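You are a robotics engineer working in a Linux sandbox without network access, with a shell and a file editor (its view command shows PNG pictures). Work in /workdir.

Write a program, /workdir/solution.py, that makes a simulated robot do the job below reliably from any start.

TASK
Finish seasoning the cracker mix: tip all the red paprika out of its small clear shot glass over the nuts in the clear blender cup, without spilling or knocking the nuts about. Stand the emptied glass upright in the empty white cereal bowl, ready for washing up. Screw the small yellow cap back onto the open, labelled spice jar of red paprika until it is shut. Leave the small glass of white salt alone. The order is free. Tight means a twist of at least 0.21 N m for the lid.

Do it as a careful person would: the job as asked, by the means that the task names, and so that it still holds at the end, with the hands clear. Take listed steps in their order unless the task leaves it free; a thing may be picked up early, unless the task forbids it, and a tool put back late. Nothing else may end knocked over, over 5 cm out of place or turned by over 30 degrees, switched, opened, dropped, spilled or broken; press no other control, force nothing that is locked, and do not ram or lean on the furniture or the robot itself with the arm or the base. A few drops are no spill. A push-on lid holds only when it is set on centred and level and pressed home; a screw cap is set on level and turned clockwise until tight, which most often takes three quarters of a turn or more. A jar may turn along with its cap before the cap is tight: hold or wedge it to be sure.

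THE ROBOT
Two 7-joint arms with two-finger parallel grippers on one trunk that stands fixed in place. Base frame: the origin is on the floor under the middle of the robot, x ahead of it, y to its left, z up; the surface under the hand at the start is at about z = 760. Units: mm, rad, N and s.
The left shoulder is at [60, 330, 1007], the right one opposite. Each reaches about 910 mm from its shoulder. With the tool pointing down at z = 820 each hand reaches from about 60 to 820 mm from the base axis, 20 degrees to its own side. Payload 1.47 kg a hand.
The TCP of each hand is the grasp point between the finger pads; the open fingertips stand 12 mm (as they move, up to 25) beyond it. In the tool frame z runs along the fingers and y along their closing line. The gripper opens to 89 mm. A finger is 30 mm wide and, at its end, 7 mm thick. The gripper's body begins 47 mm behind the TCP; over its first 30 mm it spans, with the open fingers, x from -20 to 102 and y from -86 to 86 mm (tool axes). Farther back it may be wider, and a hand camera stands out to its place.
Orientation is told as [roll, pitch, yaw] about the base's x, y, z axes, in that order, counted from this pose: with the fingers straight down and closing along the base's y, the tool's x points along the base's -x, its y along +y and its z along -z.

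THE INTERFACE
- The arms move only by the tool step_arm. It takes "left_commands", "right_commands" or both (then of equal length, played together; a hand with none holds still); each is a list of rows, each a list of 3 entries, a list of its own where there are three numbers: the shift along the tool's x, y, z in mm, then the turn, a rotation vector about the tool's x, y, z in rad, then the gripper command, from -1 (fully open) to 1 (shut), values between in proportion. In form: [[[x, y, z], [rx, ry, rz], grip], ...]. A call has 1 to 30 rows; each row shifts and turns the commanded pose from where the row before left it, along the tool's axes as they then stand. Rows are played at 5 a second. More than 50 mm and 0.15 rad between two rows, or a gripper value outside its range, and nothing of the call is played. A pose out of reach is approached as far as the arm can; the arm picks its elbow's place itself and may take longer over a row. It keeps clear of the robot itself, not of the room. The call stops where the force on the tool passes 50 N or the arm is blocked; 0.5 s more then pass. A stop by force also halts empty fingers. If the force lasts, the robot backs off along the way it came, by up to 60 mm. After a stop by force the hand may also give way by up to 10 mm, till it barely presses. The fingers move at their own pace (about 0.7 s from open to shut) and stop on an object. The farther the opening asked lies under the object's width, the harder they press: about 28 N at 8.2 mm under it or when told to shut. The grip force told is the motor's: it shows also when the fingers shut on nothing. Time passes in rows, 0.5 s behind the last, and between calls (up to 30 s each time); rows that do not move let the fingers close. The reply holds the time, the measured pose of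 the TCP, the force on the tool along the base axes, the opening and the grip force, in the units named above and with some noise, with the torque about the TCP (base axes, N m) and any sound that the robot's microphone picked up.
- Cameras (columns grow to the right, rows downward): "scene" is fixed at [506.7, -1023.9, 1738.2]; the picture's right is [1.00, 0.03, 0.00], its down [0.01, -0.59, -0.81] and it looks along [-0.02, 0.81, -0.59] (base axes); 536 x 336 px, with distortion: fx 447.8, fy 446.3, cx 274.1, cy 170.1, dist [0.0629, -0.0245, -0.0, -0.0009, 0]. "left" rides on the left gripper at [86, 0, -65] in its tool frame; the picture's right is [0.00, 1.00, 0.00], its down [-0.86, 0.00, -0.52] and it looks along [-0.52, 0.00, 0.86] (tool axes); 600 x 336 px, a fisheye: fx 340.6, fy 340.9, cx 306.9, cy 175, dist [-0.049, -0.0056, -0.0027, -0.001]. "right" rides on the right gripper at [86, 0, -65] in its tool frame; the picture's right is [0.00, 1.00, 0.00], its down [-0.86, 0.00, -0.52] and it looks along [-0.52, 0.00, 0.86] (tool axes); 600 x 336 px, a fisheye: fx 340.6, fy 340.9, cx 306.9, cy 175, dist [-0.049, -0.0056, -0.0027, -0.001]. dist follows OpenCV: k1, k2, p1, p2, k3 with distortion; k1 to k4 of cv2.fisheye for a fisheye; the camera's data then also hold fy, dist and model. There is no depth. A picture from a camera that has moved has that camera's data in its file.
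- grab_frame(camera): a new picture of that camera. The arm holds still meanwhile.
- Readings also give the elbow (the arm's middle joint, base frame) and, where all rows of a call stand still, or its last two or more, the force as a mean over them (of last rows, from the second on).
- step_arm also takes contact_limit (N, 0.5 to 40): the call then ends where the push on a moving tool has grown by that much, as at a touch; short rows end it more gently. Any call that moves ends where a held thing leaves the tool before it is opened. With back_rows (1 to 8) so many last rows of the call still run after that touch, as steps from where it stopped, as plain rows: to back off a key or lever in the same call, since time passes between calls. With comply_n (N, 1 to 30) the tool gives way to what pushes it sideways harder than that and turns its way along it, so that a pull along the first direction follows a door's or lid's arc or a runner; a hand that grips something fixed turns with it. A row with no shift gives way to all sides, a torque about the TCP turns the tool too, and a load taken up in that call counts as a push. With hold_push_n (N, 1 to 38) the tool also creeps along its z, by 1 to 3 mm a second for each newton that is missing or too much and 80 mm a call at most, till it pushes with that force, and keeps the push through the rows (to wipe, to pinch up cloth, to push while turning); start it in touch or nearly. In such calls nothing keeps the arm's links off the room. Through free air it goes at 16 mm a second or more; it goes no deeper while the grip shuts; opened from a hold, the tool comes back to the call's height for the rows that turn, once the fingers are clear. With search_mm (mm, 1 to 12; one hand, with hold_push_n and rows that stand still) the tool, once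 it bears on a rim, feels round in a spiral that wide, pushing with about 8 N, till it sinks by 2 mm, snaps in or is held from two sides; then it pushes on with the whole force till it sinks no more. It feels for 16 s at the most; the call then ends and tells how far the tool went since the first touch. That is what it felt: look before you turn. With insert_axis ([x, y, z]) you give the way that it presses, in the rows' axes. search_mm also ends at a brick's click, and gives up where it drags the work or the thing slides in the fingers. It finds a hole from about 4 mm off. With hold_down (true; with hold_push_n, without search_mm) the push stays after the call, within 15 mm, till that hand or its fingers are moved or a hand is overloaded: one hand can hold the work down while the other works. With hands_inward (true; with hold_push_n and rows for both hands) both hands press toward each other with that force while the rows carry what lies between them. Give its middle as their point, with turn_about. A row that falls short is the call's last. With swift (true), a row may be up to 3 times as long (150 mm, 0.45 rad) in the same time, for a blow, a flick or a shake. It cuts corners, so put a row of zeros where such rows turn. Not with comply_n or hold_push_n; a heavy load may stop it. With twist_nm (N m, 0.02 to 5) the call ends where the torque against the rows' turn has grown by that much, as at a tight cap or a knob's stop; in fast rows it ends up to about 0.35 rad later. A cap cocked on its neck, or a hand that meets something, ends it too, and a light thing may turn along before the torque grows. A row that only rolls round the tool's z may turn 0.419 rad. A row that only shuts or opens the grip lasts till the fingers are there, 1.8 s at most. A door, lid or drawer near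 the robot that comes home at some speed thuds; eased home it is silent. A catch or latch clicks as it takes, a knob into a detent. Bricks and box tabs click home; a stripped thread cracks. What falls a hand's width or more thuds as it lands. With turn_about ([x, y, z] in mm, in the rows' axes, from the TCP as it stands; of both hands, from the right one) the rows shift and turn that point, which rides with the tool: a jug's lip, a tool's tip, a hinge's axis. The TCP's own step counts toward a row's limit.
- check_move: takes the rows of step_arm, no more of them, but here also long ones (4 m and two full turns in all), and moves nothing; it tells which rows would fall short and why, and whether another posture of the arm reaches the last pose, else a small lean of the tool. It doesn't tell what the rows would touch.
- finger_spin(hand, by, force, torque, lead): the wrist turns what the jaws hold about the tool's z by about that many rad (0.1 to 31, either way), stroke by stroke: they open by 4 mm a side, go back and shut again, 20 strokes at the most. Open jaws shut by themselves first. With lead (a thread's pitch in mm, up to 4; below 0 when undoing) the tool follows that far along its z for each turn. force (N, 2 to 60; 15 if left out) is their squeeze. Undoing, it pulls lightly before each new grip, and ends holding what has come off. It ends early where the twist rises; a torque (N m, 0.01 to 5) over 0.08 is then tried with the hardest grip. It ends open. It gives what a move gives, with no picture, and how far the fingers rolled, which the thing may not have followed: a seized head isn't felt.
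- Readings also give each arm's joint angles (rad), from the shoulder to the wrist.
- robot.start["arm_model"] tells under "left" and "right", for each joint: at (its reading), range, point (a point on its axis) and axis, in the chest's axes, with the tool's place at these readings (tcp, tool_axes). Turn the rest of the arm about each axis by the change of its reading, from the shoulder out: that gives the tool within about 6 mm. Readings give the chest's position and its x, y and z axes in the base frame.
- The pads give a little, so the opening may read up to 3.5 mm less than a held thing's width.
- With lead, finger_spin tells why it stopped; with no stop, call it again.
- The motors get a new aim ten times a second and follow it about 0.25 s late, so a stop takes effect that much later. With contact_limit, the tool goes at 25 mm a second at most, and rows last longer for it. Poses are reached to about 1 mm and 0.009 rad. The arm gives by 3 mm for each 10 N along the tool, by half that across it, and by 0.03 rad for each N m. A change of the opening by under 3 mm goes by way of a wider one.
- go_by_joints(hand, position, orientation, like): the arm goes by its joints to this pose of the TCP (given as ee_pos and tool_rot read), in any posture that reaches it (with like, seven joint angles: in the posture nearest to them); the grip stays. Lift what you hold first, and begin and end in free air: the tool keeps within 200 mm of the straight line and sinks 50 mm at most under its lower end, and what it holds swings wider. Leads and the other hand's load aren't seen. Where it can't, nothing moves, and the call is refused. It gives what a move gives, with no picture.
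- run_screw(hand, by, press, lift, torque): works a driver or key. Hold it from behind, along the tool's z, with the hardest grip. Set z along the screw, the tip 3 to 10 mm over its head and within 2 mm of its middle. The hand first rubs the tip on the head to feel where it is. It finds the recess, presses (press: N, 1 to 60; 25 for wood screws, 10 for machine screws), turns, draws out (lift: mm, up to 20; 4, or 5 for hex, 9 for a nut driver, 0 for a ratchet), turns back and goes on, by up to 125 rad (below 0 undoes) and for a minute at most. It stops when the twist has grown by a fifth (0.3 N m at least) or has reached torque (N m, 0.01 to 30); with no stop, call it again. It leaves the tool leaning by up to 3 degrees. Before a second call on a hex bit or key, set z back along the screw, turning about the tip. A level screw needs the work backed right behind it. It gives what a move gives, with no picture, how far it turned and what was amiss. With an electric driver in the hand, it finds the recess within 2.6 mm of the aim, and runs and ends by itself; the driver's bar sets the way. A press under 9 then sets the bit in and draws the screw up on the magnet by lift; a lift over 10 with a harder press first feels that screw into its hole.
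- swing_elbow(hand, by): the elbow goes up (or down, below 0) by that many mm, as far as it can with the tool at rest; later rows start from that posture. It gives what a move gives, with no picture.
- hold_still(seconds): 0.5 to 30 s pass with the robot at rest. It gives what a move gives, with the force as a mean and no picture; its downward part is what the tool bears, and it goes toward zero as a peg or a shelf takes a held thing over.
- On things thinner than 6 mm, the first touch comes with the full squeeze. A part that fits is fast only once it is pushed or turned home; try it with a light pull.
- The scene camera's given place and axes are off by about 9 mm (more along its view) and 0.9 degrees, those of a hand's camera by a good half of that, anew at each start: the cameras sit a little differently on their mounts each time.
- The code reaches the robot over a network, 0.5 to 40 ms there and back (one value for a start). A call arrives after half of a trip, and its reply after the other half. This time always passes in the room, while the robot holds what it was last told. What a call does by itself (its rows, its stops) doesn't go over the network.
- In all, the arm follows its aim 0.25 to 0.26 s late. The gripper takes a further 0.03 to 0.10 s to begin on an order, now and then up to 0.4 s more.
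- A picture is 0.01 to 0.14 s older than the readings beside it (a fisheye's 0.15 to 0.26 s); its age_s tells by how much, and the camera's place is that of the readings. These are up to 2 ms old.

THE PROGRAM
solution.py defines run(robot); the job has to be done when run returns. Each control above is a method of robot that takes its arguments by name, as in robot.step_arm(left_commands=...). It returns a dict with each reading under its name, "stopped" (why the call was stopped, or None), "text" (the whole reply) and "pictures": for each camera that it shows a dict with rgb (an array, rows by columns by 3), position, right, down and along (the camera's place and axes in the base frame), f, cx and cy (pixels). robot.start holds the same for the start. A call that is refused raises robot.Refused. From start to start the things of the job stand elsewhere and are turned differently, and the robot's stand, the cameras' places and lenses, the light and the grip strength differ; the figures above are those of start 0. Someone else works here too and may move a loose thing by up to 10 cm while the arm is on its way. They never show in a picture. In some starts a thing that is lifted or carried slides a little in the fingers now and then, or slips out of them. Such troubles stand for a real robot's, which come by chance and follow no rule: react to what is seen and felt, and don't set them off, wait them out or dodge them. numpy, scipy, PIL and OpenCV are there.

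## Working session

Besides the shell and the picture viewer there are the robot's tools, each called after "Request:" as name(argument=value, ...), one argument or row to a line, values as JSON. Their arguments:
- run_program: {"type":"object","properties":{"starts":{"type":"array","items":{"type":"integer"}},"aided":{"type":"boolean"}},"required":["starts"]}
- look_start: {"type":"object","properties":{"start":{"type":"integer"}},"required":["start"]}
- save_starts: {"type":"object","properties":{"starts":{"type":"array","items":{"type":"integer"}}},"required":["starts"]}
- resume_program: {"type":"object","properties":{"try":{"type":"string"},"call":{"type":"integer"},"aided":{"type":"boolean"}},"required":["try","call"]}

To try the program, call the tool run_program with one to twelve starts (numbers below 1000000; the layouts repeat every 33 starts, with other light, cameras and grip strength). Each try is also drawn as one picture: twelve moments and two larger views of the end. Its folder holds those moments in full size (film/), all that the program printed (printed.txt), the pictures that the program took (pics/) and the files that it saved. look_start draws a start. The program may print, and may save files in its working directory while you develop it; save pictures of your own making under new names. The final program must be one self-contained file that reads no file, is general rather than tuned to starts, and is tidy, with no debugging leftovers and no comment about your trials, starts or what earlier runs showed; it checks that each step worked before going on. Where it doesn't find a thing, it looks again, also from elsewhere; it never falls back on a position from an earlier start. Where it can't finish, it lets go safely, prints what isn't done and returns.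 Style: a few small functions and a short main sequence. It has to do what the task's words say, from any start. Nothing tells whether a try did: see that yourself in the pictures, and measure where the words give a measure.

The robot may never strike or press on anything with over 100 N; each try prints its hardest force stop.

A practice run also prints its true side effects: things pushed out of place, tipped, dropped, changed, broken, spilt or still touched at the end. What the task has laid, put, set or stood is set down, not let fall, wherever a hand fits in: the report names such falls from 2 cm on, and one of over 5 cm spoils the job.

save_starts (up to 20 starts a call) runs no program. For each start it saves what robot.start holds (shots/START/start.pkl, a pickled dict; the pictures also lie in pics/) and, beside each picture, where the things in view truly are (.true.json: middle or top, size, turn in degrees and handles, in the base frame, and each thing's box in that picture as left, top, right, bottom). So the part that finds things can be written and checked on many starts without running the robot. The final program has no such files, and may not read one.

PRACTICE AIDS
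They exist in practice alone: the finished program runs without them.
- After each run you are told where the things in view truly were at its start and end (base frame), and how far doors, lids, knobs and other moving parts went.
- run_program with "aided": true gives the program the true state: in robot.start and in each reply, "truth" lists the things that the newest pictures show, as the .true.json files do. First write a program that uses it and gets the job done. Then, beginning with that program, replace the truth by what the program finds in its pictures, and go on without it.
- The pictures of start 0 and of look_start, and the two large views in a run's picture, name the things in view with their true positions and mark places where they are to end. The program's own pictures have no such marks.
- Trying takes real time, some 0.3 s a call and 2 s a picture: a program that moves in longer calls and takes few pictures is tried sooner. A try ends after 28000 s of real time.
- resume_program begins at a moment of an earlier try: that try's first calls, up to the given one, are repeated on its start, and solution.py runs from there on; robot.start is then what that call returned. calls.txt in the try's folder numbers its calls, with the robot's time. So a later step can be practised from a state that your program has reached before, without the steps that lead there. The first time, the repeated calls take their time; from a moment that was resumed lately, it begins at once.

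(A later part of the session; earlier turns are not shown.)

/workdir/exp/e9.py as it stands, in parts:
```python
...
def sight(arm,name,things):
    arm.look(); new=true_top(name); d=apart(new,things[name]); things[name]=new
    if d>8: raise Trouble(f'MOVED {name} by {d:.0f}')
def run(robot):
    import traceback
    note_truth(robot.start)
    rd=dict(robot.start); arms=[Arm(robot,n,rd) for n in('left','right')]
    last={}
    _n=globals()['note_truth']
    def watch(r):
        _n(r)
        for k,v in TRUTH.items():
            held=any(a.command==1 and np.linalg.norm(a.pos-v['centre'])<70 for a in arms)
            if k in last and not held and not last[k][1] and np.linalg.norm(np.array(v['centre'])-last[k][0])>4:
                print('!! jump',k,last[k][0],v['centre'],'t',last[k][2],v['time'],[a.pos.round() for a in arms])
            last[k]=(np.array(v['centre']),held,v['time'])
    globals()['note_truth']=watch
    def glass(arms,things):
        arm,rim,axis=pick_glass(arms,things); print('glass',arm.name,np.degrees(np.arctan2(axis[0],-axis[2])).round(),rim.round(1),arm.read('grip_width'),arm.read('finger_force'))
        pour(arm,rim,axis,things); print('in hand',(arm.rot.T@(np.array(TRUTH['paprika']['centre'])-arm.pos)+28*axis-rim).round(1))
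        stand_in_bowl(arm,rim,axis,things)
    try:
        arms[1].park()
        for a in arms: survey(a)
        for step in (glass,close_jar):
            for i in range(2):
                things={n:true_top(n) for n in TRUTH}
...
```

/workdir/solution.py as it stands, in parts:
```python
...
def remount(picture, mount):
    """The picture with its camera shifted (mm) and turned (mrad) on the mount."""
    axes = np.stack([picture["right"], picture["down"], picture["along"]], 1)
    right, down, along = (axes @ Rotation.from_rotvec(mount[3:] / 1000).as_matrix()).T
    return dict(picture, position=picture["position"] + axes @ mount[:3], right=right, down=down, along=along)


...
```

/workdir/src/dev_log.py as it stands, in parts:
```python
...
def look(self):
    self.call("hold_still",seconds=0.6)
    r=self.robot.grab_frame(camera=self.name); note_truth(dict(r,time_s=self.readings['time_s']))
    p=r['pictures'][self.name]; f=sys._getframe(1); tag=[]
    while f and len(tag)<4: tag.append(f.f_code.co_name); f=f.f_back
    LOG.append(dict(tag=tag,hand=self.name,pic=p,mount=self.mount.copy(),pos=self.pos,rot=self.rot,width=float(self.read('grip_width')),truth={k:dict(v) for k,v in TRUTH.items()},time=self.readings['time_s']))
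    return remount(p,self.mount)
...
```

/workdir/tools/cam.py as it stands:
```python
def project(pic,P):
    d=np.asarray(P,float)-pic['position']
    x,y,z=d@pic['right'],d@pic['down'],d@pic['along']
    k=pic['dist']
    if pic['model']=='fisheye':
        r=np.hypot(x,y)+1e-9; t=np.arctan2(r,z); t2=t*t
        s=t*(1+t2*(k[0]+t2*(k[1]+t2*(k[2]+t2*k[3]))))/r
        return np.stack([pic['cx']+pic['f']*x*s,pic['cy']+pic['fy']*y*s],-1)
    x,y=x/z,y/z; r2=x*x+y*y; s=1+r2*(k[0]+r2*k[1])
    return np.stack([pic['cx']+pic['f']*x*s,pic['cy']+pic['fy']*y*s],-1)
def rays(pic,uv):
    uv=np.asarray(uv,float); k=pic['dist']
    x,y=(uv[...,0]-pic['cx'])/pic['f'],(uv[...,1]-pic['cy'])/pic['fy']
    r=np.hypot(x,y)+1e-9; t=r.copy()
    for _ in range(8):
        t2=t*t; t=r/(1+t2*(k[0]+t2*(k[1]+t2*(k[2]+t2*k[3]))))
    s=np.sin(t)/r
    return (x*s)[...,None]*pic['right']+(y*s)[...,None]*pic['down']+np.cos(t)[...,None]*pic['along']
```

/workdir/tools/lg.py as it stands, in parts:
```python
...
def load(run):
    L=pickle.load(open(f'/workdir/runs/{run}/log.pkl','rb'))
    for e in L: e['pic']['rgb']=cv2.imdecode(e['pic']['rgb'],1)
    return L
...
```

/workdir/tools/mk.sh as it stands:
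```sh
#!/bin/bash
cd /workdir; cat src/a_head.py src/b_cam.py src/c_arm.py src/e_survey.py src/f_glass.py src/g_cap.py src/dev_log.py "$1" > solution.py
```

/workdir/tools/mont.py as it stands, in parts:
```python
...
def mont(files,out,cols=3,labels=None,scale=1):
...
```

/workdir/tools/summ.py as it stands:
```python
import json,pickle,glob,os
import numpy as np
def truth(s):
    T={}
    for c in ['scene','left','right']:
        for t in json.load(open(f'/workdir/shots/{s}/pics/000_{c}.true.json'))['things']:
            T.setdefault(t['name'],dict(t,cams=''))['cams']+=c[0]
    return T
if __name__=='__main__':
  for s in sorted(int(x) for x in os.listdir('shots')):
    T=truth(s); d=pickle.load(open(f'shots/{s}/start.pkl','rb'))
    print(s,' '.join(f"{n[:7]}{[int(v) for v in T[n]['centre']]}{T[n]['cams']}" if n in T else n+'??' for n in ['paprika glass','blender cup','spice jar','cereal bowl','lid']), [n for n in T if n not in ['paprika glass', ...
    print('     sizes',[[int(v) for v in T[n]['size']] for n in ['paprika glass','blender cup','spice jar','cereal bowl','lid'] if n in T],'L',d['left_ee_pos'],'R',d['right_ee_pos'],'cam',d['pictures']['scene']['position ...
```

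```bash
cd /workdir && cat > src/a_head.py <<'E'
"""Tip the paprika over the nuts, stand its glass in the bowl and screw the cap onto the spice jar."""
import functools
import itertools

import cv2
import numpy as np
from scipy.optimize import least_squares
from scipy.spatial.transform import Rotation

# Lengths are in mm. The place of a thing is the middle of its top, in the base frame.
COUNTER = 760.0
BOARD = COUNTER + 28
CLEAR_Z = 990.0  # a hand at this height passes over everything in the work area
RADIUS = {"cup": 53, "paprika": 20.5, "salt": 20.5, "jar": 21.5, "cap": 19.5, "bowl": 75}
HEIGHT = {"cup": 100, "paprika": 56, "salt": 56, "jar": 100, "cap": 18, "bowl": 68}
BOWL_DEPTH = 60
UP = np.array([0.0, 0.0, 1.0])
FINGERS_DOWN = np.diag([-1.0, 1.0, -1.0])


class Trouble(Exception):
    """A step did not work."""


# ---------------------------------------------------------------- geometry

def heading(azimuth):
    return np.array([np.cos(azimuth), np.sin(azimuth), 0.0])


def wrap(angle):
    return (angle + np.pi) % (2 * np.pi) - np.pi


def level(pos, z):
    return np.r_[pos[:2], z]


def apart(a, b):
    return np.hypot(*(a - b)[:2])


def tool(azimuth, lean=0.0):
    """Tool axes with the camera on the side of azimuth and the fingers leaning out that way (below 0: away from it)."""
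    return Rotation.from_euler("ZY", [azimuth, -lean]).as_matrix() @ np.diag([1.0, -1.0, -1.0])


@functools.cache
def hand_points(opening):
    """Points on the fingers, links, body and camera of a hand, in tool axes."""
    half = opening / 2
    boxes = [(-23, 23, -50, 50, -55, -47), (-29, 29, -53, 53, -80, -60), (-35, 35, -53, 53, -120, -85),
             (-38, 38, -48, 48, -150, -120), (-42, 42, -50, 50, -260, -150), (-59, -35, -19, 19, -121, -77),
             (77, 111, -14, 14, -95, -61), (37, 85, -6, 6, -120, -88)]
    for s in (1, -1):
        boxes += [(-16, 16, s * half, s * (half + 7), 10, 22), (-16, 16, s * half, s * (half + 14), -28, 10)]
        boxes += [(-8, 8, s * (half + y), s * (half + y), z - 8, z) for y, z in ((24, -29), (36, -38), (48, -47))]
    grids = [[np.linspace(a, b, 2 + int(abs(b - a) / 12)) for a, b in np.reshape(box, (3, 2))] for box in boxes]
    return np.array([point for grid in grids for point in itertools.product(*grid)])


def clearance(points, things, ignore):
    """The least distance of the points from the things, each taken as an upright cylinder."""
    least = np.inf
    for name in things.keys() - set(ignore):
        offset = points - things[name]
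        beside, above = np.hypot(offset[:, 0], offset[:, 1]) - RADIUS[name], offset[:, 2]
        gap = np.where((beside > 0) & (above > 0), np.hypot(beside, above), np.maximum(beside, above))
        least = min(least, gap.min())
    return least


def forward(model, angles):
    """TCP, tool axes, joint places and joint axes in the chest's frame, for a stack of postures."""
    rot, shift = np.tile(np.eye(3), (len(angles), 1, 1)), np.zeros((len(angles), 3))
    places, axes = [], []
    for point, axis, turn in zip(model["point"], np.array(model["axis"]), (angles - model["at"]).T):
        places.append(rot @ point + shift)
        axes.append(rot @ axis)
        rot = rot @ Rotation.from_rotvec(turn[:, None] * axis).as_matrix()
        shift = places[-1] - rot @ point
    return rot @ model["tcp"] + shift, rot @ np.transpose(model["tool_axes"]), np.stack(places, 1), np.stack(axes, 1)


def easy_posture(model, pos, rot):
    """The least strained posture for a pose in the chest's frame: its strain, joint angles and joint places."""
    low, high = np.transpose(model["range"])
    angles = np.random.default_rng(0).uniform([-1.5, -0.5, -1, 0.5, -2.5, 0, -2.5], [1.5, 1, 1, 2.5, 2.5, 2, 2.5], (200, 7))
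    for _ in range(40):
        tcp, axes, places, hinges = forward(model, angles)
        error = np.c_[pos - tcp, 200 * Rotation.from_matrix(rot @ axes.transpose(0, 2, 1)).as_rotvec()]
        slope = np.concatenate([np.cross(hinges, tcp[:, None] - places), 200 * hinges], 2)
        step = (slope @ np.linalg.solve(slope.transpose(0, 2, 1) @ slope + 100 * np.eye(6), error[..., None]))[..., 0]
        step /= np.maximum(1, np.abs(step).max(1, keepdims=True) / 0.3)
        angles = np.clip(angles + step, low + 0.05, high - 0.05)
    near_limits = np.maximum(0, 0.5 - np.minimum(angles - low, high - angles)).sum(1)
    low_wrist = np.maximum(0, -140 - places[:, 4, 2])
    strain = 4 * near_limits + low_wrist / 20 + angles[:, 2] ** 2 + 0.1 * np.abs(angles[:, 4]) - places[:, 3, 2] / 300
    strain[np.linalg.norm(error, axis=1) > 1] = np.inf
    best = strain.argmin()
    return strain[best], angles[best], places[best]


E
cat > src/c_arm.py <<'E'
# ---------------------------------------------------------------- the arms

class Arm:
    """One arm with its gripper and camera. Both arms share the newest readings."""

    def __init__(self, robot, name, readings):
        self.robot, self.name, self.readings = robot, name, readings
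        self.side = 1 if name == "left" else -1
        self.model = robot.start["arm_model"][name]
        self.chest = np.array(robot.start["chest position"])
        self.shoulder = self.chest + self.model["point"][0]
        self.command = -1.0
        self.mount = np.zeros(6)

    def read(self, key):
        return np.array(self.readings[f"{self.name}_{key}"], float)

    @property
    def pos(self):
        return self.read("ee_pos")

    @property
    def rot(self):
        return Rotation.from_euler("xyz", self.read("tool_rot")).as_matrix() @ FINGERS_DOWN

    def bearing(self, pos):
        return np.arctan2(*(pos - self.shoulder)[1::-1])

    def wrist(self, pos, rot):
        """Where the wrist joint is when the arm stretches out to a pose."""
        behind = pos - 247 * rot[:, 2]
        across = rot[:, :2] @ rot[:, :2].T @ (behind - self.shoulder)
        return behind - 76 * across / np.linalg.norm(across)

    def slack(self, pos, rot):
        """How much farther the arm could stretch at a pose."""
        return 649 - np.linalg.norm(self.wrist(pos, rot) - self.shoulder)

    def room(self, poses, opening, things, floor, ignore=()):
        """The least distance of hand and wrist from the things at these poses; none if the hand dips under floor."""
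        hand = np.concatenate([pos + hand_points(opening) @ rot.T for pos, rot in poses])
        if hand[:, 2].min() < floor:
            return -np.inf
        wrists = np.array([self.wrist(*pose) for pose in poses])
        return min(clearance(hand, things, ignore), clearance(wrists, things, ignore) - 55)

    def call(self, control, **arguments):
        try:
            self.readings.update(getattr(self.robot, control)(**arguments))
        except self.robot.Refused as refusal:
            raise Trouble(f"{control} was refused: {refusal}") from None
        return self.readings["stopped"]

    def rows(self, poses, step, turn):
        pos, rot, rows = self.pos, self.rot, []
        for goal, axes in poses:
            spin = Rotation.from_matrix(rot.T @ axes).as_rotvec()
            count = int(max(np.linalg.norm(goal - pos) / step, np.linalg.norm(spin) / turn)) + 1
            for _ in range(count):
                rows.append([(rot.T @ (goal - pos) / count).tolist(), (spin / count).tolist(), self.command])
                rot = rot @ Rotation.from_rotvec(spin / count).as_matrix()
            pos = goal
        return rows

    def play(self, rows, **options):
        """Play rows; tell why they were stopped, if they were."""
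        for first in range(0, len(rows), 30):
            if self.call("step_arm", **{f"{self.name}_commands": rows[first:first + 30]}, **options):
                break
        return self.readings["stopped"]

    def can_follow(self, poses):
        rows = self.rows(poses, 400, 1.0)
        return "every row is in reach" in self.robot.check_move(**{f"{self.name}_commands": rows})["text"]

    def move(self, *poses, step=35, turn=0.14, within=6, **options):
        """Go through the poses in straight lines and make sure of arriving."""
        goal, axes = poses[-1]
        for way in (poses, poses[-1:], poses[-1:]):
            if self.play(self.rows(way, step, turn), **options):
                raise Trouble(f"the {self.name} arm was stopped: {self.readings['stopped']}")
            miss = max(np.linalg.norm(goal - self.pos), 100 * Rotation.from_matrix(self.rot.T @ axes).magnitude())
            if miss < within or miss > 20:
                break
        if miss > within + 2.5:
            raise Trouble(f"the {self.name} arm fell {miss:.0f} mm short")

    def near_body(self, pos):
        """The point at travelling height on the way from the shoulder to pos where the arm can swing freely."""
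        out = self.shoulder + min(apart(pos, self.shoulder), 600) * heading(self.bearing(pos))
        return level(out, max(pos[2], CLEAR_Z))

    def travel(self, pos, rot, like=None):
        """Rise, and swing by the joints to a pose at travelling height."""
        if np.linalg.norm(self.near_body(self.pos) - self.pos) > 25:
            self.move((level(self.pos, max(self.pos[2], CLEAR_Z)), self.rot), (self.near_body(self.pos), self.rot), within=15)
        like = easy_posture(self.model, pos - self.chest, rot)[1] if like is None else like
        if self.call("go_by_joints", hand=self.name, position=pos.tolist(), like=like.tolist(),
                     orientation=Rotation.from_matrix(rot @ FINGERS_DOWN).as_euler("xyz").tolist()):
            raise Trouble(f"the {self.name} arm was stopped: {self.readings['stopped']}")

    def approach(self, pos, azimuth, lean=0.0):
        """Come to a pose from above, by way of an untwisted posture with the fingers down."""
        self.travel(self.near_body(pos), tool(azimuth))
        self.move((level(pos, max(pos[2], CLEAR_Z - 30)), tool(azimuth, lean)), (pos, tool(azimuth, lean)))

    def park(self):
        home = np.array([230.0, 500 * self.side, 1100])
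        if np.linalg.norm(home - self.pos) > 20:
            self.travel(home, tool(self.bearing(home)))

    def open(self, width):
        self.command = 1 - 2 * width / 89
        self.play([[[0, 0, 0], [0, 0, 0], self.command]])

    def holds(self, name):
        return self.command == 1 and abs(self.read("grip_width") - (2 * RADIUS[name] - 1)) < 4

    def grip(self, name):
        self.open(0)
        if not self.holds(name):
            raise Trouble(f"the fingers missed the {name}")

    def lift(self, name, z):
        self.move((level(self.pos, z), self.rot), step=15)
        if not self.holds(name):
            raise Trouble(f"the {name} slipped out of the fingers")

    def set_down(self, pos, width):
        """Lower what the hand holds toward pos until it stands, and let go."""
        rot = self.rot
        self.move((pos + 22 * UP, rot), step=20, within=1)
        if not self.play(self.rows([(pos - 8 * UP, rot)], 1.5, 0.1), contact_limit=3):
            raise Trouble("there was nothing to set it on")
        print("set down", (self.pos - pos).round(1))
        self.open(width)

    def look(self):
        self.call("hold_still", seconds=0.5)
        return remount(self.robot.grab_frame(camera=self.name)["pictures"][self.name], self.mount)


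E
cat > src/e_survey.py <<'E'
def survey(arm):
    """Pictures of the whole work area from several sides."""
    pictures = []
    for x, y, z, azimuth, lean in ((480, 115, 1080, -np.pi, 0), (420, -20, 1100, -np.pi / 2, 0), (330, 120, 1100, -0.7, 0.55),
                                   (720, 65, 1040, -0.2, 0.7), (610, 195, 1040, np.pi / 2, 0)):
        arm.travel(np.array([x, 55.0 + arm.side * y, z]), tool(arm.side * azimuth, lean))
        pictures.append(arm.look())
    arm.park()
    return pictures


E
cat > src/f_glass.py <<'E'
# ---------------------------------------------------------------- the paprika glass

def plan_glass_grip(arms, things):
    """The hand, heading and lean that reach the glass's rim with the most room, and the TCP's offset from the rim."""
    options = []
    grips = ((45, -6, 2), (50, -2, 5), (55, 2, 7), (60, 4, 7))  # lean in degrees, TCP over the rim, TCP short of the axis
    for arm, (lean, over, short), azimuth in itertools.product(arms, grips, np.radians(np.arange(-90, 91, 3))):
        rot, offset = tool(azimuth, np.radians(lean)), over * UP - short * heading(azimuth)
        pos = things["paprika"] + offset
        slack = arm.slack(pos, rot)
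        if slack > -1:
            room = arm.room([(pos, rot), (pos + hover(rot), rot)], 57, things, BOARD + 1, ignore=["paprika"])
            score = min(slack + 5, room, 22) - 0.3 * (lean - 45) - 3 * abs(azimuth - arm.bearing(pos))
            options += [(score, arm, azimuth, np.radians(lean), offset)] if room > 1 else []
    if not options:
        raise Trouble("no hand can get at the paprika glass")
    return max(options, key=lambda option: option[0])[1:]


def hover(rot):
    """From a leaning grip to where the camera looks into the glass."""
    return 25 * UP - 45 * rot[:, 2]


def pick_glass(arms, things):
    """Grip the glass by its rim and lift it. Tells the arm, its lean and the rim's middle in tool axes."""
    arm, azimuth, lean, offset = plan_glass_grip(arms, things)
    rot = tool(azimuth, lean)
    arm.open(57)
    arm.approach(things["paprika"] + offset + hover(rot) + 90 * UP - 30 * heading(azimuth), azimuth, lean)
    sight(arm, "paprika", things)
    arm.move((things["paprika"] + offset + hover(rot), rot), step=25, within=1.5)
    sight(arm, "paprika", things)
    arm.move((things["paprika"] + offset, rot), step=10, within=1, contact_limit=8)
    arm.grip("paprika")
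    rim = arm.rot.T @ (things["paprika"] - arm.pos)
    arm.lift("paprika", CLEAR_Z - 20)
    return arm, lean, rim


def plan_pour(arm, lean, rim, things):
    """The ways to the cup and over it; the hand spins so that the glass tips toward the wrist, between the fingers."""
    cup, bearing = things["cup"], arm.bearing(things["cup"])
    lip = rim + 19 * np.array([np.cos(lean), 0, np.sin(lean)])
    stage = arm.near_body(cup - 110 * heading(bearing))
    for azimuth in bearing + arm.side * np.radians([35, -35, 50, -50, 20, -20, 70, -70]):
        tipping = []
        for angle, over in ((75, 60), (85, 25), (95, 13), (105, 12), (120, 12), (135, 14)):
            rot = tool(azimuth + np.pi, lean - np.radians(angle))
            tipping.append((cup + over * UP + 10 * heading(azimuth) - rot @ lip, rot))
        coming = [(stage, tool(bearing)), (stage, tool(azimuth + np.pi))] + tipping[:2]
        if arm.room(tipping, 40, things, BOARD + 18, ignore=["paprika"]) > 4 and arm.can_follow(coming + tipping[2:]):
            print("pour az", np.degrees(azimuth - bearing).round())
            return coming, tipping[2:]
    raise Trouble("the glass cannot be tipped over the cup")


def pour(arm, lean, rim, things):
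    cup, bearing = things["cup"], arm.bearing(things["cup"])
    arm.move((level(cup - 110 * heading(bearing), CLEAR_Z), tool(bearing, np.radians(33))), step=25, turn=0.1)
    sight(arm, "cup", things)
    coming, tipping = plan_pour(arm, lean, rim, things)
    arm.move(*coming[:2], step=25)
    arm.look()
    arm.move(*coming[2:], step=20, turn=0.06, within=2)
    arm.move(*tipping, step=6, turn=0.025)
    arm.call("hold_still", seconds=1.5)
    arm.move(*tipping[-2::-1], *coming[:0:-1], step=25, turn=0.1)
    arm.look()
    arm.move(coming[0], step=25)


def stand_in_bowl(arm, lean, rim, things):
    options = []
    for azimuth in np.radians(np.arange(-120, 121, 15)):
        rot = tool(azimuth, min(lean, np.radians(56)))
        offset = (HEIGHT["paprika"] - BOWL_DEPTH) * UP - rot @ rim
        pos = things["bowl"] + offset
        view = level(pos - 110 * heading(azimuth), CLEAR_Z), tool(azimuth, np.radians(33))
        folded = min(apart(arm.wrist(*pose), arm.shoulder) for pose in (view, (pos, rot))) - 200
        room = min(arm.room([(pos, rot)], 57, things, BOARD, ignore=["bowl", "paprika"]), arm.slack(pos, rot), folded, 40)
        options.append((room - 5 * abs(azimuth - arm.bearing(pos)), offset, view, rot))
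    for _, offset, view, rot in sorted(options, key=lambda option: -option[0])[:6]:
        if arm.can_follow([view, (things["bowl"] + offset + 90 * UP, rot), (things["bowl"] + offset, rot)]):
            break
    else:
        raise Trouble("the hand cannot get into the bowl")
    arm.move(view)
    sight(arm, "bowl", things)
    arm.move((things["bowl"] + offset + 90 * UP, rot), step=25)
    sight(arm, "bowl", things)
    arm.set_down(things["bowl"] + offset, 57)
    things["paprika"] = things["bowl"] + (HEIGHT["paprika"] - BOWL_DEPTH) * UP
    arm.move((arm.pos + 60 * UP, rot), (view[0] + 60 * rot[:, 2] * [1, 1, 0], view[1]), step=20)
    arm.look()
    arm.park()


E
cat > src/g_cap.py <<'E'
# ---------------------------------------------------------------- the cap and the jar

def holding_poses(jar, azimuth):
    """The holding hand over, before and round the jar, nearly level and low enough to leave room for the other."""
    rot, pos = tool(azimuth, np.radians(80)), jar - 46 * UP - 12 * heading(azimuth)
    return [(pos + over * UP - short * heading(azimuth), rot) for over, short in ((140, 80), (55, 35), (0, 0))]


def stroke(capper, jar, azimuth):
    """First and last heading of a clockwise stroke that keeps clear of the holding hand and of the wrist's limit."""
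    limit = wrap(capper.bearing(jar) + np.pi - azimuth)
    if limit > 0:
        return azimuth + min(0.5, limit - 0.3), azimuth - 0.5
    return azimuth + 0.5, azimuth + max(-0.5, limit + 0.3)


def plan_jar_hold(arms, things):
    """The ways to hold the jar, best first: the holding arm, the capping arm, and the holder's heading and posture."""
    jar, options = things["jar"], []
    for (holder, capper), slant in itertools.product((arms, arms[::-1]), np.radians(np.arange(0, 111, 10))):
        azimuth = -holder.side * slant
        pos, rot = holding_poses(jar, azimuth)[2]
        first, last = stroke(capper, jar, azimuth)
        if capper.slack(level(jar, CLEAR_Z), tool(0)) < 10 or first - last < 0.4:
            continue
        strain, angles, places = easy_posture(holder.model, pos - holder.chest, rot)
        forearm = holder.chest + np.linspace(places[3], places[4], 6)
        room = min(clearance(pos + hand_points(65) @ rot.T, things, ["jar", "cap"]), clearance(forearm, things, []) - 55)
        if room > 8 and np.isfinite(strain):
            options.append((strain + max(0, 1 - room / 40) - (first - last), holder, capper, azimuth, angles))
    return [option[1:] for option in sorted(options, key=lambda option: option[0])]


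def pick_cap(arm, things):
    bearing, over = arm.bearing(things["cap"]), 8 * UP

    def room(azimuth):
        pose = things["cap"] + over, tool(azimuth)
        return min(arm.room([pose], 62, things, COUNTER, ignore=["cap"]), 30) - 3 * abs(azimuth - bearing)

    azimuth = max(bearing + np.radians(np.arange(-120, 121, 10)), key=room)
    arm.open(62)
    arm.travel(level(things["cap"], CLEAR_Z), tool(azimuth))
    sight(arm, "cap", things)
    arm.move((things["cap"] + 60 * UP, tool(azimuth)), within=1.5)
    sight(arm, "cap", things)
    arm.move((things["cap"] + over, tool(azimuth)), step=15, within=1, contact_limit=8)
    arm.grip("cap")
    arm.lift("cap", 930)
    arm.look()


def hold_jar(arm, azimuth, posture, things):
    arm.open(65)
    arm.travel(*holding_poses(things["jar"], azimuth)[0], like=posture)
    print("  like", posture.round(2), "got", arm.read("joint angles"))
    sight(arm, "jar", things)
    arm.move(holding_poses(things["jar"], azimuth)[1], step=25, within=1.5)
    sight(arm, "jar", things)
    arm.move(holding_poses(things["jar"], azimuth)[2], step=15, within=1, contact_limit=8)
    arm.grip("jar")
    print("  at jar", arm.read("joint angles"), (forward(arm.model, arm.read("joint angles")[None])[2][0, 4] + arm.chest).round())
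    arm.look()


def twist(capper, holder):
    """The clockwise torque on the cap, as the mean of what the two hands feel."""
    capper.call("hold_still", seconds=0.5)
    return (holder.read("torque")[2] - capper.read("torque")[2]) / 2


def screw_cap(capper, holder, azimuth, things):
    first, last = stroke(capper, things["jar"], azimuth)
    rot = tool(first)
    capper.move((level(things["jar"], CLEAR_Z), rot), step=25, within=1.5)
    sight(capper, "jar", things)
    capper.move((things["jar"] + 38 * UP, rot), step=20, within=0.7)
    holder.look()
    if not capper.play(capper.rows([(things["jar"] + 5 * UP, rot)], 1.5, 0.1), contact_limit=4):
        raise Trouble("the cap did not meet the jar")
    print("touch", capper.pos - things["jar"])
    count = int((first - last) / 0.1) + 1
    for number in range(int(14 / (first - last))):
        stopped = capper.play([[[0, 0, 0], [0, 0, (first - last) / count], 1]] * count, hold_push_n=5, twist_nm=0.18)
        turned = number * (first - last) + Rotation.from_matrix(rot.T @ capper.rot).magnitude()
        capper.open(50)
        capper.move((things["jar"] + 12 * UP, rot), within=1.5)
        capper.grip("cap")
        if stopped:
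            break
    rest, felt = twist(capper, holder), []
    while len(felt) < 20 and max(felt, default=0) < 0.3:
        capper.play([[[0, 0, 0], [0, 0, 0.04], 1]])
        felt.append(twist(capper, holder) - rest)
    print("turned", np.degrees(turned).round(), round(rest, 2), np.round(felt, 2), capper.read("torque"), holder.read("torque"), TRUTH["cap"]["centre"], TRUTH["cap"]["tilt"])
    capper.open(60)
    capper.move((level(things["jar"], CLEAR_Z), capper.rot), step=20)
    holder.look()
    capper.park()
    holder.open(65)
    holder.move(*holding_poses(things["jar"], azimuth)[1::-1], step=20)
    holder.look()
    holder.park()


def close_jar(arms, things):
    holder, capper, azimuth, posture = plan_jar_hold(arms, things)[0]
    print("holder", holder.name, np.degrees(azimuth).round(), np.degrees(stroke(capper, things["jar"], azimuth)).round())
    pick_cap(capper, things)
    waiting = np.array([450, things["jar"][1] + 260 * capper.side, CLEAR_Z])
    capper.move((waiting, tool(capper.bearing(waiting))), step=25)
    hold_jar(holder, azimuth, posture, things)
    screw_cap(capper, holder, azimuth, things)


E
sed -i "s/arm,rim,axis=pick_glass(arms,things); print('glass',arm.name,.*/arm,lean,rim=pick_glass(arms,things); axis=np.array([np.sin(lean),0,-np.cos(lean)]); print('glass',arm.name,np.degrees(lean).round(),rim.round(1),arm.read('grip_width'),arm.read('finger_force'),arm.read('joint angles'))/; s/pour(arm,rim,axis,things)/pour(arm,lean,rim,things)/; s/stand_in_bowl(arm,rim,axis,things)/stand_in_bowl(arm,lean,rim,things)/" exp/e9.py
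sed -i 's/seconds=0.6/seconds=0.5/' src/dev_log.py
tools/mk.sh exp/e9.py
cat > tools/plans.py <<'E'
import sys; sys.path[:0]=['/workdir','/workdir/tools']
import solution as S, pickle, numpy as np, time
from summ import truth
np.set_printoptions(suppress=True,linewidth=200)
class R: pass
def layout(s):
    r=R(); r.start=pickle.load(open(f'shots/{s}/start.pkl','rb')); T=truth(s)
    arms=[S.Arm(r,n,r.start) for n in('left','right')]
    B=np.array(T['blender cup']['centre'])
    return arms,dict(cup=B+[0,0,50],salt=B+[-79,75,6],cap=B+[-228,-81,-60],paprika=np.array(T['paprika glass']['centre'])+[0,0,28],jar=np.array(T['spice jar']['centre'])+[0,0,50],bowl=np.array(T['bowl']['top'])+[0,0,60])
if __name__=='__main__':
  for s in range(33):
    arms,th=layout(s)
    t=time.time()
    try:
        a,az,lean,off=S.plan_glass_grip(arms,th); pos=th['paprika']+off; rot=S.tool(az,lean)
        o=f"{a.name[0]} az {np.degrees(az):4.0f} lean {np.degrees(lean):.0f} slack {a.slack(pos,rot):4.0f} gap {a.room([(pos,rot),(pos+S.hover(rot),rot)],57,th,789,['paprika']):3.0f}"
    except S.Trouble as e: o=str(e)
    P=S.plan_jar_hold(arms,th)
    if P:
        h,c,az,q=P[0]; f,l=S.stroke(c,th['jar'],az); pl=S.forward(h.model,q[None])[2][0]+h.chest
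        o+=f" | jar {th['jar'][:2]} {h.name[0]} az {np.degrees(az):4.0f} s {f-l:.1f} q {q.round(1)} E{pl[3].round()} W{pl[4].round()} n{len(P)}"
    print(s,o,round(time.time()-t,1))
E
python3 tools/plans.py; python3 -c "
import solution as S,numpy as np
print(S.tool(0).round(2)); print(S.tool(0,.7).round(2)); print(S.tool(np.pi,-.7).round(2))"
```

```text
0 l az  -54 lean 60 slack    2 gap   2 | jar [333. 167.] r az    0 s 1.0 q [ 1.5  0.7 -0.   1.9 -1.5  1.4  2.7] E[  69.  -95. 1190.] W[ 90. 131. 923.] n19 1.3
1 l az  -90 lean 50 slack  102 gap  21 | jar [495. 187.] r az    0 s 1.0 q [ 1.2  0.9  0.   1.7 -1.8  1.2  2.6] E[ 157.  -94. 1159.] W[251. 145. 919.] n6 0.8
2 l az  -78 lean 45 slack   26 gap   6 | jar [315. 142.] r az    0 s 1.0 q [ 1.6  0.7 -0.1  2.  -1.5  1.4  2.7] E[  53. -105. 1202.] W[ 72. 109. 924.] n23 1.3
3 l az  -69 lean 45 slack  156 gap  12 | jar [300.  71.] r az    0 s 1.0 q [ 1.7  0.6 -0.1  2.3 -1.5  1.4  2.8] E[  46. -133. 1229.] W[ 57.  47. 928.] n23 1.3
4 l az  -57 lean 45 slack   38 gap  24 | jar [487. 257.] r az   10 s 1.0 q [ 1.2  0.9 -0.   1.6 -1.9  1.1  2.5] E[ 151.  -80. 1141.] W[254. 171. 918.] n12 0.7
5 r az   30 lean 45 slack  114 gap  23 | jar [300. 328.] r az   20 s 1.0 q [ 1.5  0.9 -0.   1.6 -1.8  1.2  2.5] E[  69.  -66. 1144.] W[ 86. 202. 917.] n12 0.8
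6 l az  -63 lean 55 slack   18 gap  20 | jar [409. 233.] r az  110 s 1.0 q [ 0.7  0.8 -0.1  1.7  1.8  1.3 -2.6] E[ 250. -162. 1163.] W[453. -11. 919.] n24 1.2
7 r az   48 lean 45 slack  151 gap  24 | jar [421.  73.] r az    0 s 1.0 q [ 1.1  0.6  0.2  2.2 -1.9  1.4  2.8] E[ 147. -143. 1221.] W[178.  46. 927.] n18 1.4
8 r az   24 lean 60 slack   13 gap  20 | jar [466. 330.] r az   90 s 1.0 q [ 0.9  1.  -0.   1.5  2.2  0.9 -2.6] E[ 235. -123. 1129.] W[424.  86. 919.] n12 0.6
9 r az   87 lean 45 slack   20 gap  23 | jar [306. -19.] l az   -0 s 1.0 q [ 1.6  0.5 -0.1  2.4 -1.5  1.4  2.9] E[  51.  152. 1245.] W[ 64.  -1. 930.] n20 1.4
10 l az  -90 lean 55 slack   39 gap  17 | jar [361. -20.] l az   -0 s 1.0 q [ 1.3  0.5  0.1  2.4 -1.7  1.4  2.9] E[ 104.  155. 1244.] W[119.  -1. 929.] n18 1.2
11 l az  -21 lean 45 slack  210 gap  22 | jar [257. 224.] r az    0 s 1.0 q [ 1.7  0.9 -0.   1.7 -1.4  1.5  2.5] E[  33.  -75. 1158.] W[ 13. 181. 919.] n22 1.2
12 r az   69 lean 55 slack   16 gap  21 | jar [452. 139.] r az  110 s 1.0 q [ 0.5  0.8  0.   1.8  1.6  1.3 -2.6] E[ 281. -218. 1172.] W[ 498. -104.  920.] n22 1.5
13 r az   51 lean 45 slack  147 gap  24 | jar [362. 190.] r az    0 s 1.0 q [ 1.4  0.8  0.   1.8 -1.6  1.4  2.6] E[  94.  -88. 1177.] W[118. 151. 921.] n23 1.4
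14 r az   18 lean 45 slack  107 gap  24 | jar [286.  -2.] l az   -0 s 1.0 q [ 1.7  0.4 -0.1  2.5 -1.5  1.4  2.9] E[  43.  159. 1250.] W[ 44.  14. 930.] n20 1.3
15 l az  -30 lean 45 slack  195 gap  21 | jar [414. 186.] r az    0 s 1.0 q [ 1.3  0.8  0.1  1.8 -1.7  1.4  2.6] E[ 129.  -93. 1174.] W[170. 146. 921.] n24 1.4
16 r az   21 lean 60 slack   11 gap  17 | jar [459. 268.] r az  100 s 1.0 q [ 0.7  0.9  0.   1.6  1.9  1.1 -2.5] E[ 260. -159. 1146.] W[459.  20. 918.] n12 0.6
17 l az  -30 lean 45 slack  146 gap  24 | jar [415. 250.] r az   10 s 1.0 q [ 1.3  0.9  0.   1.7 -1.8  1.2  2.6] E[ 126.  -83. 1160.] W[182. 166. 919.] n12 0.8
18 r az   33 lean 45 slack   42 gap  23 | jar [325. 258.] r az   10 s 1.0 q [ 1.5  0.8  0.   1.7 -1.7  1.3  2.6] E[  77.  -78. 1164.] W[ 92. 174. 919.] n23 1.4
19 r az   39 lean 45 slack  121 gap  24 | jar [311.  39.] r az    0 s 1.0 q [ 1.5  0.5  0.   2.4 -1.6  1.4  2.9] E[  67. -145. 1240.] W[ 69.  19. 929.] n21 1.4
20 r az   21 lean 55 slack   43 gap  32 | jar [281. 117.] r az    0 s 1.0 q [ 1.8  0.6 -0.2  2.1 -1.4  1.3  2.7] E[  23. -117. 1211.] W[ 38.  87. 926.] n19 1.2
21 r az   45 lean 45 slack  100 gap  24 | jar [396. 114.] r az    0 s 1.0 q [ 1.3  0.6  0.1  2.1 -1.7  1.4  2.7] E[ 123. -121. 1209.] W[153.  84. 925.] n20 1.3
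22 r az   21 lean 45 slack   90 gap  37 | jar [321. 356.] r az   30 s 1.0 q [ 1.4  0.9  0.   1.6 -2.   1.   2.6] E[  96.  -69. 1145.] W[131. 198. 919.] n12 0.8
23 l az  -87 lean 55 slack   14 gap  17 | jar [379. 285.] r az  110 s 1.0 q [ 0.8  0.9  0.   1.7  1.8  1.1 -2.6] E[ 246. -150. 1155.] W[423.  41. 919.] n12 0.8
24 l az  -90 lean 45 slack   47 gap  21 | jar [410.  52.] r az    0 s 1.0 q [ 1.1  0.6  0.2  2.3 -1.8  1.4  2.8] E[ 140. -149. 1230.] W[167.  28. 928.] n18 1.4
25 l az  -84 lean 55 slack   10 gap  15 | jar [238.  59.] r az    0 s 1.0 q [ 1.9  0.5 -0.2  2.3 -1.3  1.4  2.8] E[   1. -143. 1231.] W[ -5.  35. 928.] n19 1.4
26 l az  -84 lean 45 slack   16 gap  22 | jar [334.  43.] r az    0 s 1.0 q [ 1.5  0.5  0.   2.4 -1.6  1.4  2.9] E[  78. -143. 1238.] W[ 92.  22. 929.] n21 1.7
27 r az   33 lean 55 slack   30 gap  23 | jar [382. 221.] r az    0 s 1.0 q [ 1.4  0.9 -0.   1.7 -1.6  1.3  2.5] E[  97.  -76. 1158.] W[138. 178. 918.] n23 1.2
28 l az  -12 lean 45 slack  157 gap  23 | jar [430. 126.] r az  110 s 0.9 q [ 0.5  0.8 -0.   1.9  1.6  1.4 -2.6] E[ 270. -218. 1186.] W[ 479. -116.  922.] n24 1.4
29 r az   33 lean 45 slack  104 gap  25 | jar [342.   6.] r az    0 s 1.0 q [ 1.4  0.4  0.1  2.5 -1.7  1.4  2.9] E[  91. -159. 1248.] W[100. -10. 930.] n16 1.4
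30 r az   21 lean 45 slack   93 gap  24 | jar [342. -54.] l az   -0 s 1.0 q [ 1.4  0.5  0.   2.3 -1.6  1.4  2.8] E[  85.  140. 1234.] W[100. -32. 928.] n19 1.3
31 l az  -48 lean 45 slack  100 gap  23 | jar [399. 318.] r az   20 s 1.0 q [ 1.3  0.9  0.   1.6 -1.9  1.1  2.5] E[ 123.  -71. 1141.] W[185. 193. 918.] n12 0.7
32 r az   51 lean 45 slack   82 gap  23 | jar [371.  81.] r az    0 s 1.0 q [ 1.3  0.6  0.1  2.2 -1.7  1.4  2.8] E[ 108. -132. 1224.] W[128.  55. 927.] n24 1.5
[[ 1.  0.  0.]
 [ 0. -1.  0.]
 [ 0.  0. -1.]]
[[ 0.76  0.    0.64]
 [ 0.   -1.    0.  ]
 [ 0.64  0.   -0.76]]
[[-0.76  0.    0.64]
 [ 0.    1.   -0.  ]
 [-0.64  0.   -0.76]]
```

```bash
cd /workdir; cat > tools/t9.py <<'E'
import sys; sys.path[:0]=['/workdir/tools']
import numpy as np,cv2,pickle
exec(open('tools/cam.py').read()); from mont import mont
ims=[]
for s in (0,6,24,25,27,29,18,20,22):
    p=pickle.load(open(f'shots/{s}/start.pkl','rb'))['pictures']['scene']; im=p['rgb'][...,::-1].copy()
    for x,c in ((0,(0,0,255)),(-100,(0,255,0)),(-200,(255,0,0))):
        for u in project(p,np.array([[x,0,z] for z in range(740,1500,40)],float)): cv2.circle(im,tuple(map(int,u)),1,c,-1)
    ims.append(im)
mont(ims,'view/a.png',3)
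E
python3 tools/t9.py
```

```text
(no output)
```

View /workdir/view/a.png

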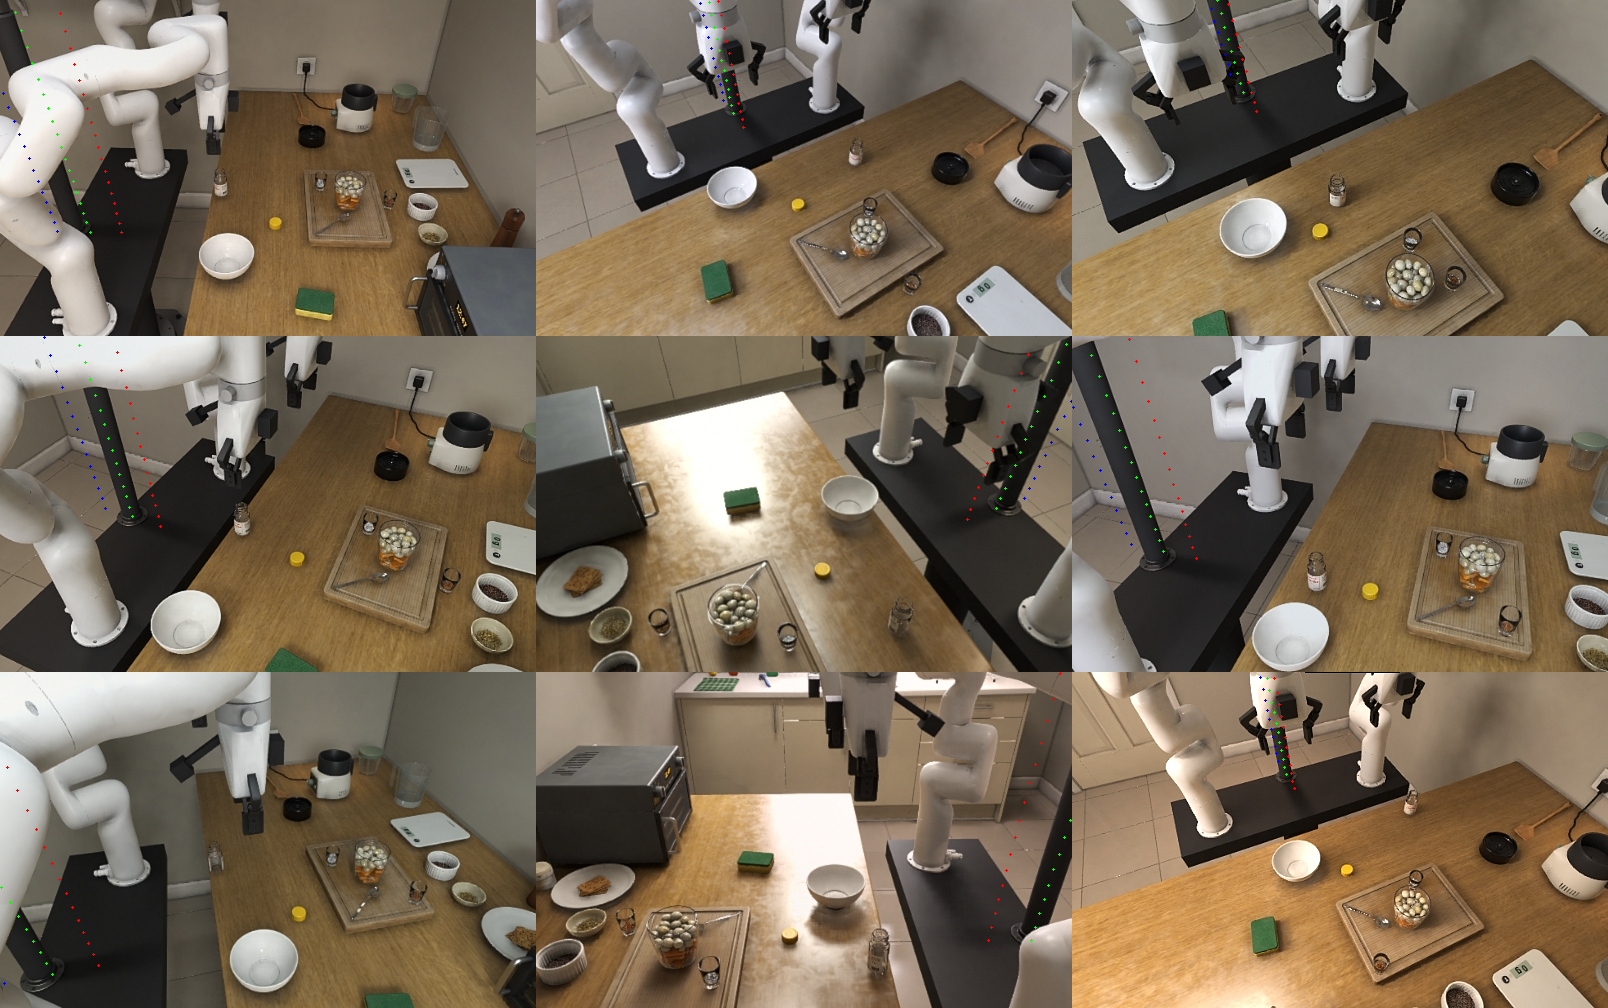

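```bash
cd /workdir && python3 - <<'E'
s=open('src/g_cap.py').read()
s=s.replace('''    rot, pos = tool(azimuth, np.radians(80)), jar - 46 * UP - 12 * heading(azimuth)
    return [(pos + over * UP - short * heading(azimuth), rot) for over, short in ((140, 80), (55, 35), (0, 0))]
''','''    return [(jar + over * UP - short * heading(azimuth), tool(azimuth, np.radians(lean)))
            for over, short, lean in ((110, 60, 55), (10, 37, 80), (-46, 12, 80))]
''')
s=s.replace('''clearance(forearm, things, []) - 55)
''','''clearance(forearm, things, []) - 55,
                   *(min(apart(point, MAST) - 110, apart(point, capper.shoulder) - 160) for point in forearm))
''')
open('src/g_cap.py','w').write(s)
s=open('src/a_head.py').read()
s=s.replace('''UP = np''','''MAST = np.array([-115.0, 0.0, 0.0])  # the pole on the robot's trunk
UP = np''')
open('src/a_head.py','w').write(s)
E
tools/mk.sh exp/e9.py; python3 tools/plans.py | cut -d'|' -f2 | cat -n | sed -n '1,33p'
python3 - <<'E'
import sys; sys.path[:0]=['/workdir','/workdir/tools']
import os; os.chdir('/workdir')
from plans import layout
L={s:{k:v.tolist() for k,v in layout(s)[1].items()} for s in (25,11,5,14,9,20,22,1,8,30,29,7,3,31,12)}
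open('exp/e10.py','w').write('LAY='+repr(L)+'''
def run(robot):
    rd=dict(robot.start); arms=[Arm(robot,n,rd) for n in('left','right')]
    for a in arms: a.park()
    for s,th in LAY.items():
        th={k:np.array(v) for k,v in th.items()}
        for holder,capper,az,q in plan_jar_hold(arms,th)[:3]:
            P=holding_poses(th['jar'],az); t=rd['time_s']
            try: holder.travel(*P[0],like=q)
            except Trouble as e: print(s,holder.name,np.degrees(az).round(),e); continue
            txt=robot.check_move(**{holder.name+'_commands':holder.rows(P[1:]+P[1::-1],400,1)})['text']
            print(s,holder.name,np.degrees(az).round(),q.round(1),holder.read('joint angles').round(1),round(rd['time_s']-t,1),txt[:150])
            try: holder.park()
            except Trouble as e: print('park',e); return
            if 'every row' in txt: break
''')
E
tools/mk.sh exp/e10.py
```

```text
     1	 jar [333. 167.] r az    0 s 1.0 q [ 1.5  0.7 -0.   1.9 -1.5  1.4  2.7] E[  69.  -95. 1190.] W[ 90. 131. 923.] n17 1.8
     2	 jar [495. 187.] r az    0 s 1.0 q [ 1.2  0.9  0.   1.7 -1.8  1.2  2.6] E[ 157.  -94. 1159.] W[251. 145. 919.] n6 1.3
     3	 jar [315. 142.] r az    0 s 1.0 q [ 1.6  0.7 -0.1  2.  -1.5  1.4  2.7] E[  53. -105. 1202.] W[ 72. 109. 924.] n23 2.1
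     4	 jar [300.  71.] r az    0 s 1.0 q [ 1.7  0.6 -0.1  2.3 -1.5  1.4  2.8] E[  46. -133. 1229.] W[ 57.  47. 928.] n22 2.2
     5	 jar [487. 257.] r az   10 s 1.0 q [ 1.2  0.9 -0.   1.6 -1.9  1.1  2.5] E[ 151.  -80. 1141.] W[254. 171. 918.] n12 1.1
     6	 jar [300. 328.] r az  110 s 1.0 q [ 1.2  0.9 -0.3  1.7  2.1  1.2 -2.5] E[ 165.  -98. 1161.] W[343.  84. 919.] n9 1.3
     7	 jar [409. 233.] r az  110 s 1.0 q [ 0.7  0.8 -0.1  1.7  1.8  1.3 -2.6] E[ 250. -162. 1163.] W[453. -11. 919.] n23 2.0
     8	 jar [421.  73.] r az    0 s 1.0 q [ 1.1  0.6  0.2  2.2 -1.9  1.4  2.8] E[ 147. -143. 1221.] W[178.  46. 927.] n18 2.2
     9	 jar [466. 330.] r az   90 s 1.0 q [ 0.9  1.  -0.   1.5  2.2  0.9 -2.6] E[ 235. -123. 1129.] W[424.  86. 919.] n12 0.7
    10	 jar [306. -19.] l az   -0 s 1.0 q [ 1.6  0.5 -0.1  2.4 -1.5  1.4  2.9] E[  51.  152. 1245.] W[ 64.  -1. 930.] n20 1.5
    11	 jar [361. -20.] l az   -0 s 1.0 q [ 1.3  0.5  0.1  2.4 -1.7  1.4  2.9] E[ 104.  155. 1244.] W[119.  -1. 929.] n18 1.9
    12	 jar [257. 224.] r az   20 s 1.0 q [ 1.4  0.7  0.3  2.  -1.9  1.4  2.7] E[  88. -104. 1199.] W[ 40. 109. 924.] n18 1.3
    13	 jar [452. 139.] r az  110 s 1.0 q [ 0.5  0.8  0.   1.8  1.6  1.3 -2.6] E[ 281. -218. 1172.] W[ 498. -104.  920.] n22 1.3
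    14	 jar [362. 190.] r az   10 s 1.0 q [ 1.3  0.7  0.2  2.  -1.9  1.4  2.7] E[ 122. -108. 1196.] W[128. 114. 923.] n23 1.5
    15	 jar [286.  -2.] l az   -0 s 1.0 q [ 1.7  0.4 -0.1  2.5 -1.5  1.4  2.9] E[  43.  159. 1250.] W[ 44.  14. 930.] n20 2.1
    16	 jar [414. 186.] r az    0 s 1.0 q [ 1.3  0.8  0.1  1.8 -1.7  1.4  2.6] E[ 129.  -93. 1174.] W[170. 146. 921.] n23 2.1
    17	 jar [459. 268.] r az  100 s 1.0 q [ 0.7  0.9  0.   1.6  1.9  1.1 -2.5] E[ 260. -159. 1146.] W[459.  20. 918.] n12 0.7
    18	 jar [415. 250.] r az   10 s 1.0 q [ 1.3  0.9  0.   1.7 -1.8  1.2  2.6] E[ 126.  -83. 1160.] W[182. 166. 919.] n12 0.8
    19	 jar [325. 258.] r az   20 s 1.0 q [ 1.1  0.8  0.4  1.9 -2.   1.4  2.6] E[ 144. -101. 1177.] W[110. 137. 920.] n20 1.3
    20	 jar [311.  39.] r az    0 s 1.0 q [ 1.5  0.5  0.   2.4 -1.6  1.4  2.9] E[  67. -145. 1240.] W[ 69.  19. 929.] n20 1.5
    21	 jar [281. 117.] r az    0 s 1.0 q [ 1.8  0.6 -0.2  2.1 -1.4  1.3  2.7] E[  23. -117. 1211.] W[ 38.  87. 926.] n17 1.3
    22	 jar [396. 114.] r az    0 s 1.0 q [ 1.3  0.6  0.1  2.1 -1.7  1.4  2.7] E[ 123. -121. 1209.] W[153.  84. 925.] n20 1.5
    23	 jar [321. 356.] r az  110 s 1.0 q [ 1.   0.9  0.   1.6  2.   1.1 -2.5] E[ 210. -111. 1142.] W[364. 112. 918.] n8 0.8
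    24	 jar [379. 285.] r az  110 s 1.0 q [ 0.8  0.9  0.   1.7  1.8  1.1 -2.6] E[ 246. -150. 1155.] W[423.  41. 919.] n10 0.8
    25	 jar [410.  52.] r az    0 s 1.0 q [ 1.1  0.6  0.2  2.3 -1.8  1.4  2.8] E[ 140. -149. 1230.] W[167.  28. 928.] n18 1.6
    26	 jar [238.  59.] r az   30 s 1.0 q [ 1.3  0.4  0.3  2.7 -2.   1.5  3. ] E[  78. -178. 1262.] W[ 34. -71. 931.] n15 2.0
    27	 jar [334.  43.] r az    0 s 1.0 q [ 1.5  0.5  0.   2.4 -1.6  1.4  2.9] E[  78. -143. 1238.] W[ 92.  22. 929.] n20 1.8
    28	 jar [382. 221.] r az  110 s 1.0 q [ 0.9  0.8 -0.2  1.8  1.9  1.4 -2.6] E[ 222. -146. 1176.] W[428. -22. 921.] n22 1.9
    29	 jar [430. 126.] r az  110 s 0.9 q [ 0.5  0.8 -0.   1.9  1.6  1.4 -2.6] E[ 270. -218. 1186.] W[ 479. -116.  922.] n23 1.6
    30	 jar [342.   6.] r az    0 s 1.0 q [ 1.4  0.4  0.1  2.5 -1.7  1.4  2.9] E[  91. -159. 1248.] W[100. -10. 930.] n16 1.6
    31	 jar [342. -54.] l az   -0 s 1.0 q [ 1.4  0.5  0.   2.3 -1.6  1.4  2.8] E[  85.  140. 1234.] W[100. -32. 928.] n19 1.5
    32	 jar [399. 318.] r az  100 s 1.0 q [ 1.   0.9 -0.1  1.6  2.1  1.1 -2.5] E[ 214. -119. 1150.] W[399.  70. 919.] n10 1.2
    33	 jar [371.  81.] r az    0 s 1.0 q [ 1.3  0.6  0.1  2.2 -1.7  1.4  2.8] E[ 108. -132. 1224.] W[128.  55. 927.] n24 1.9
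```

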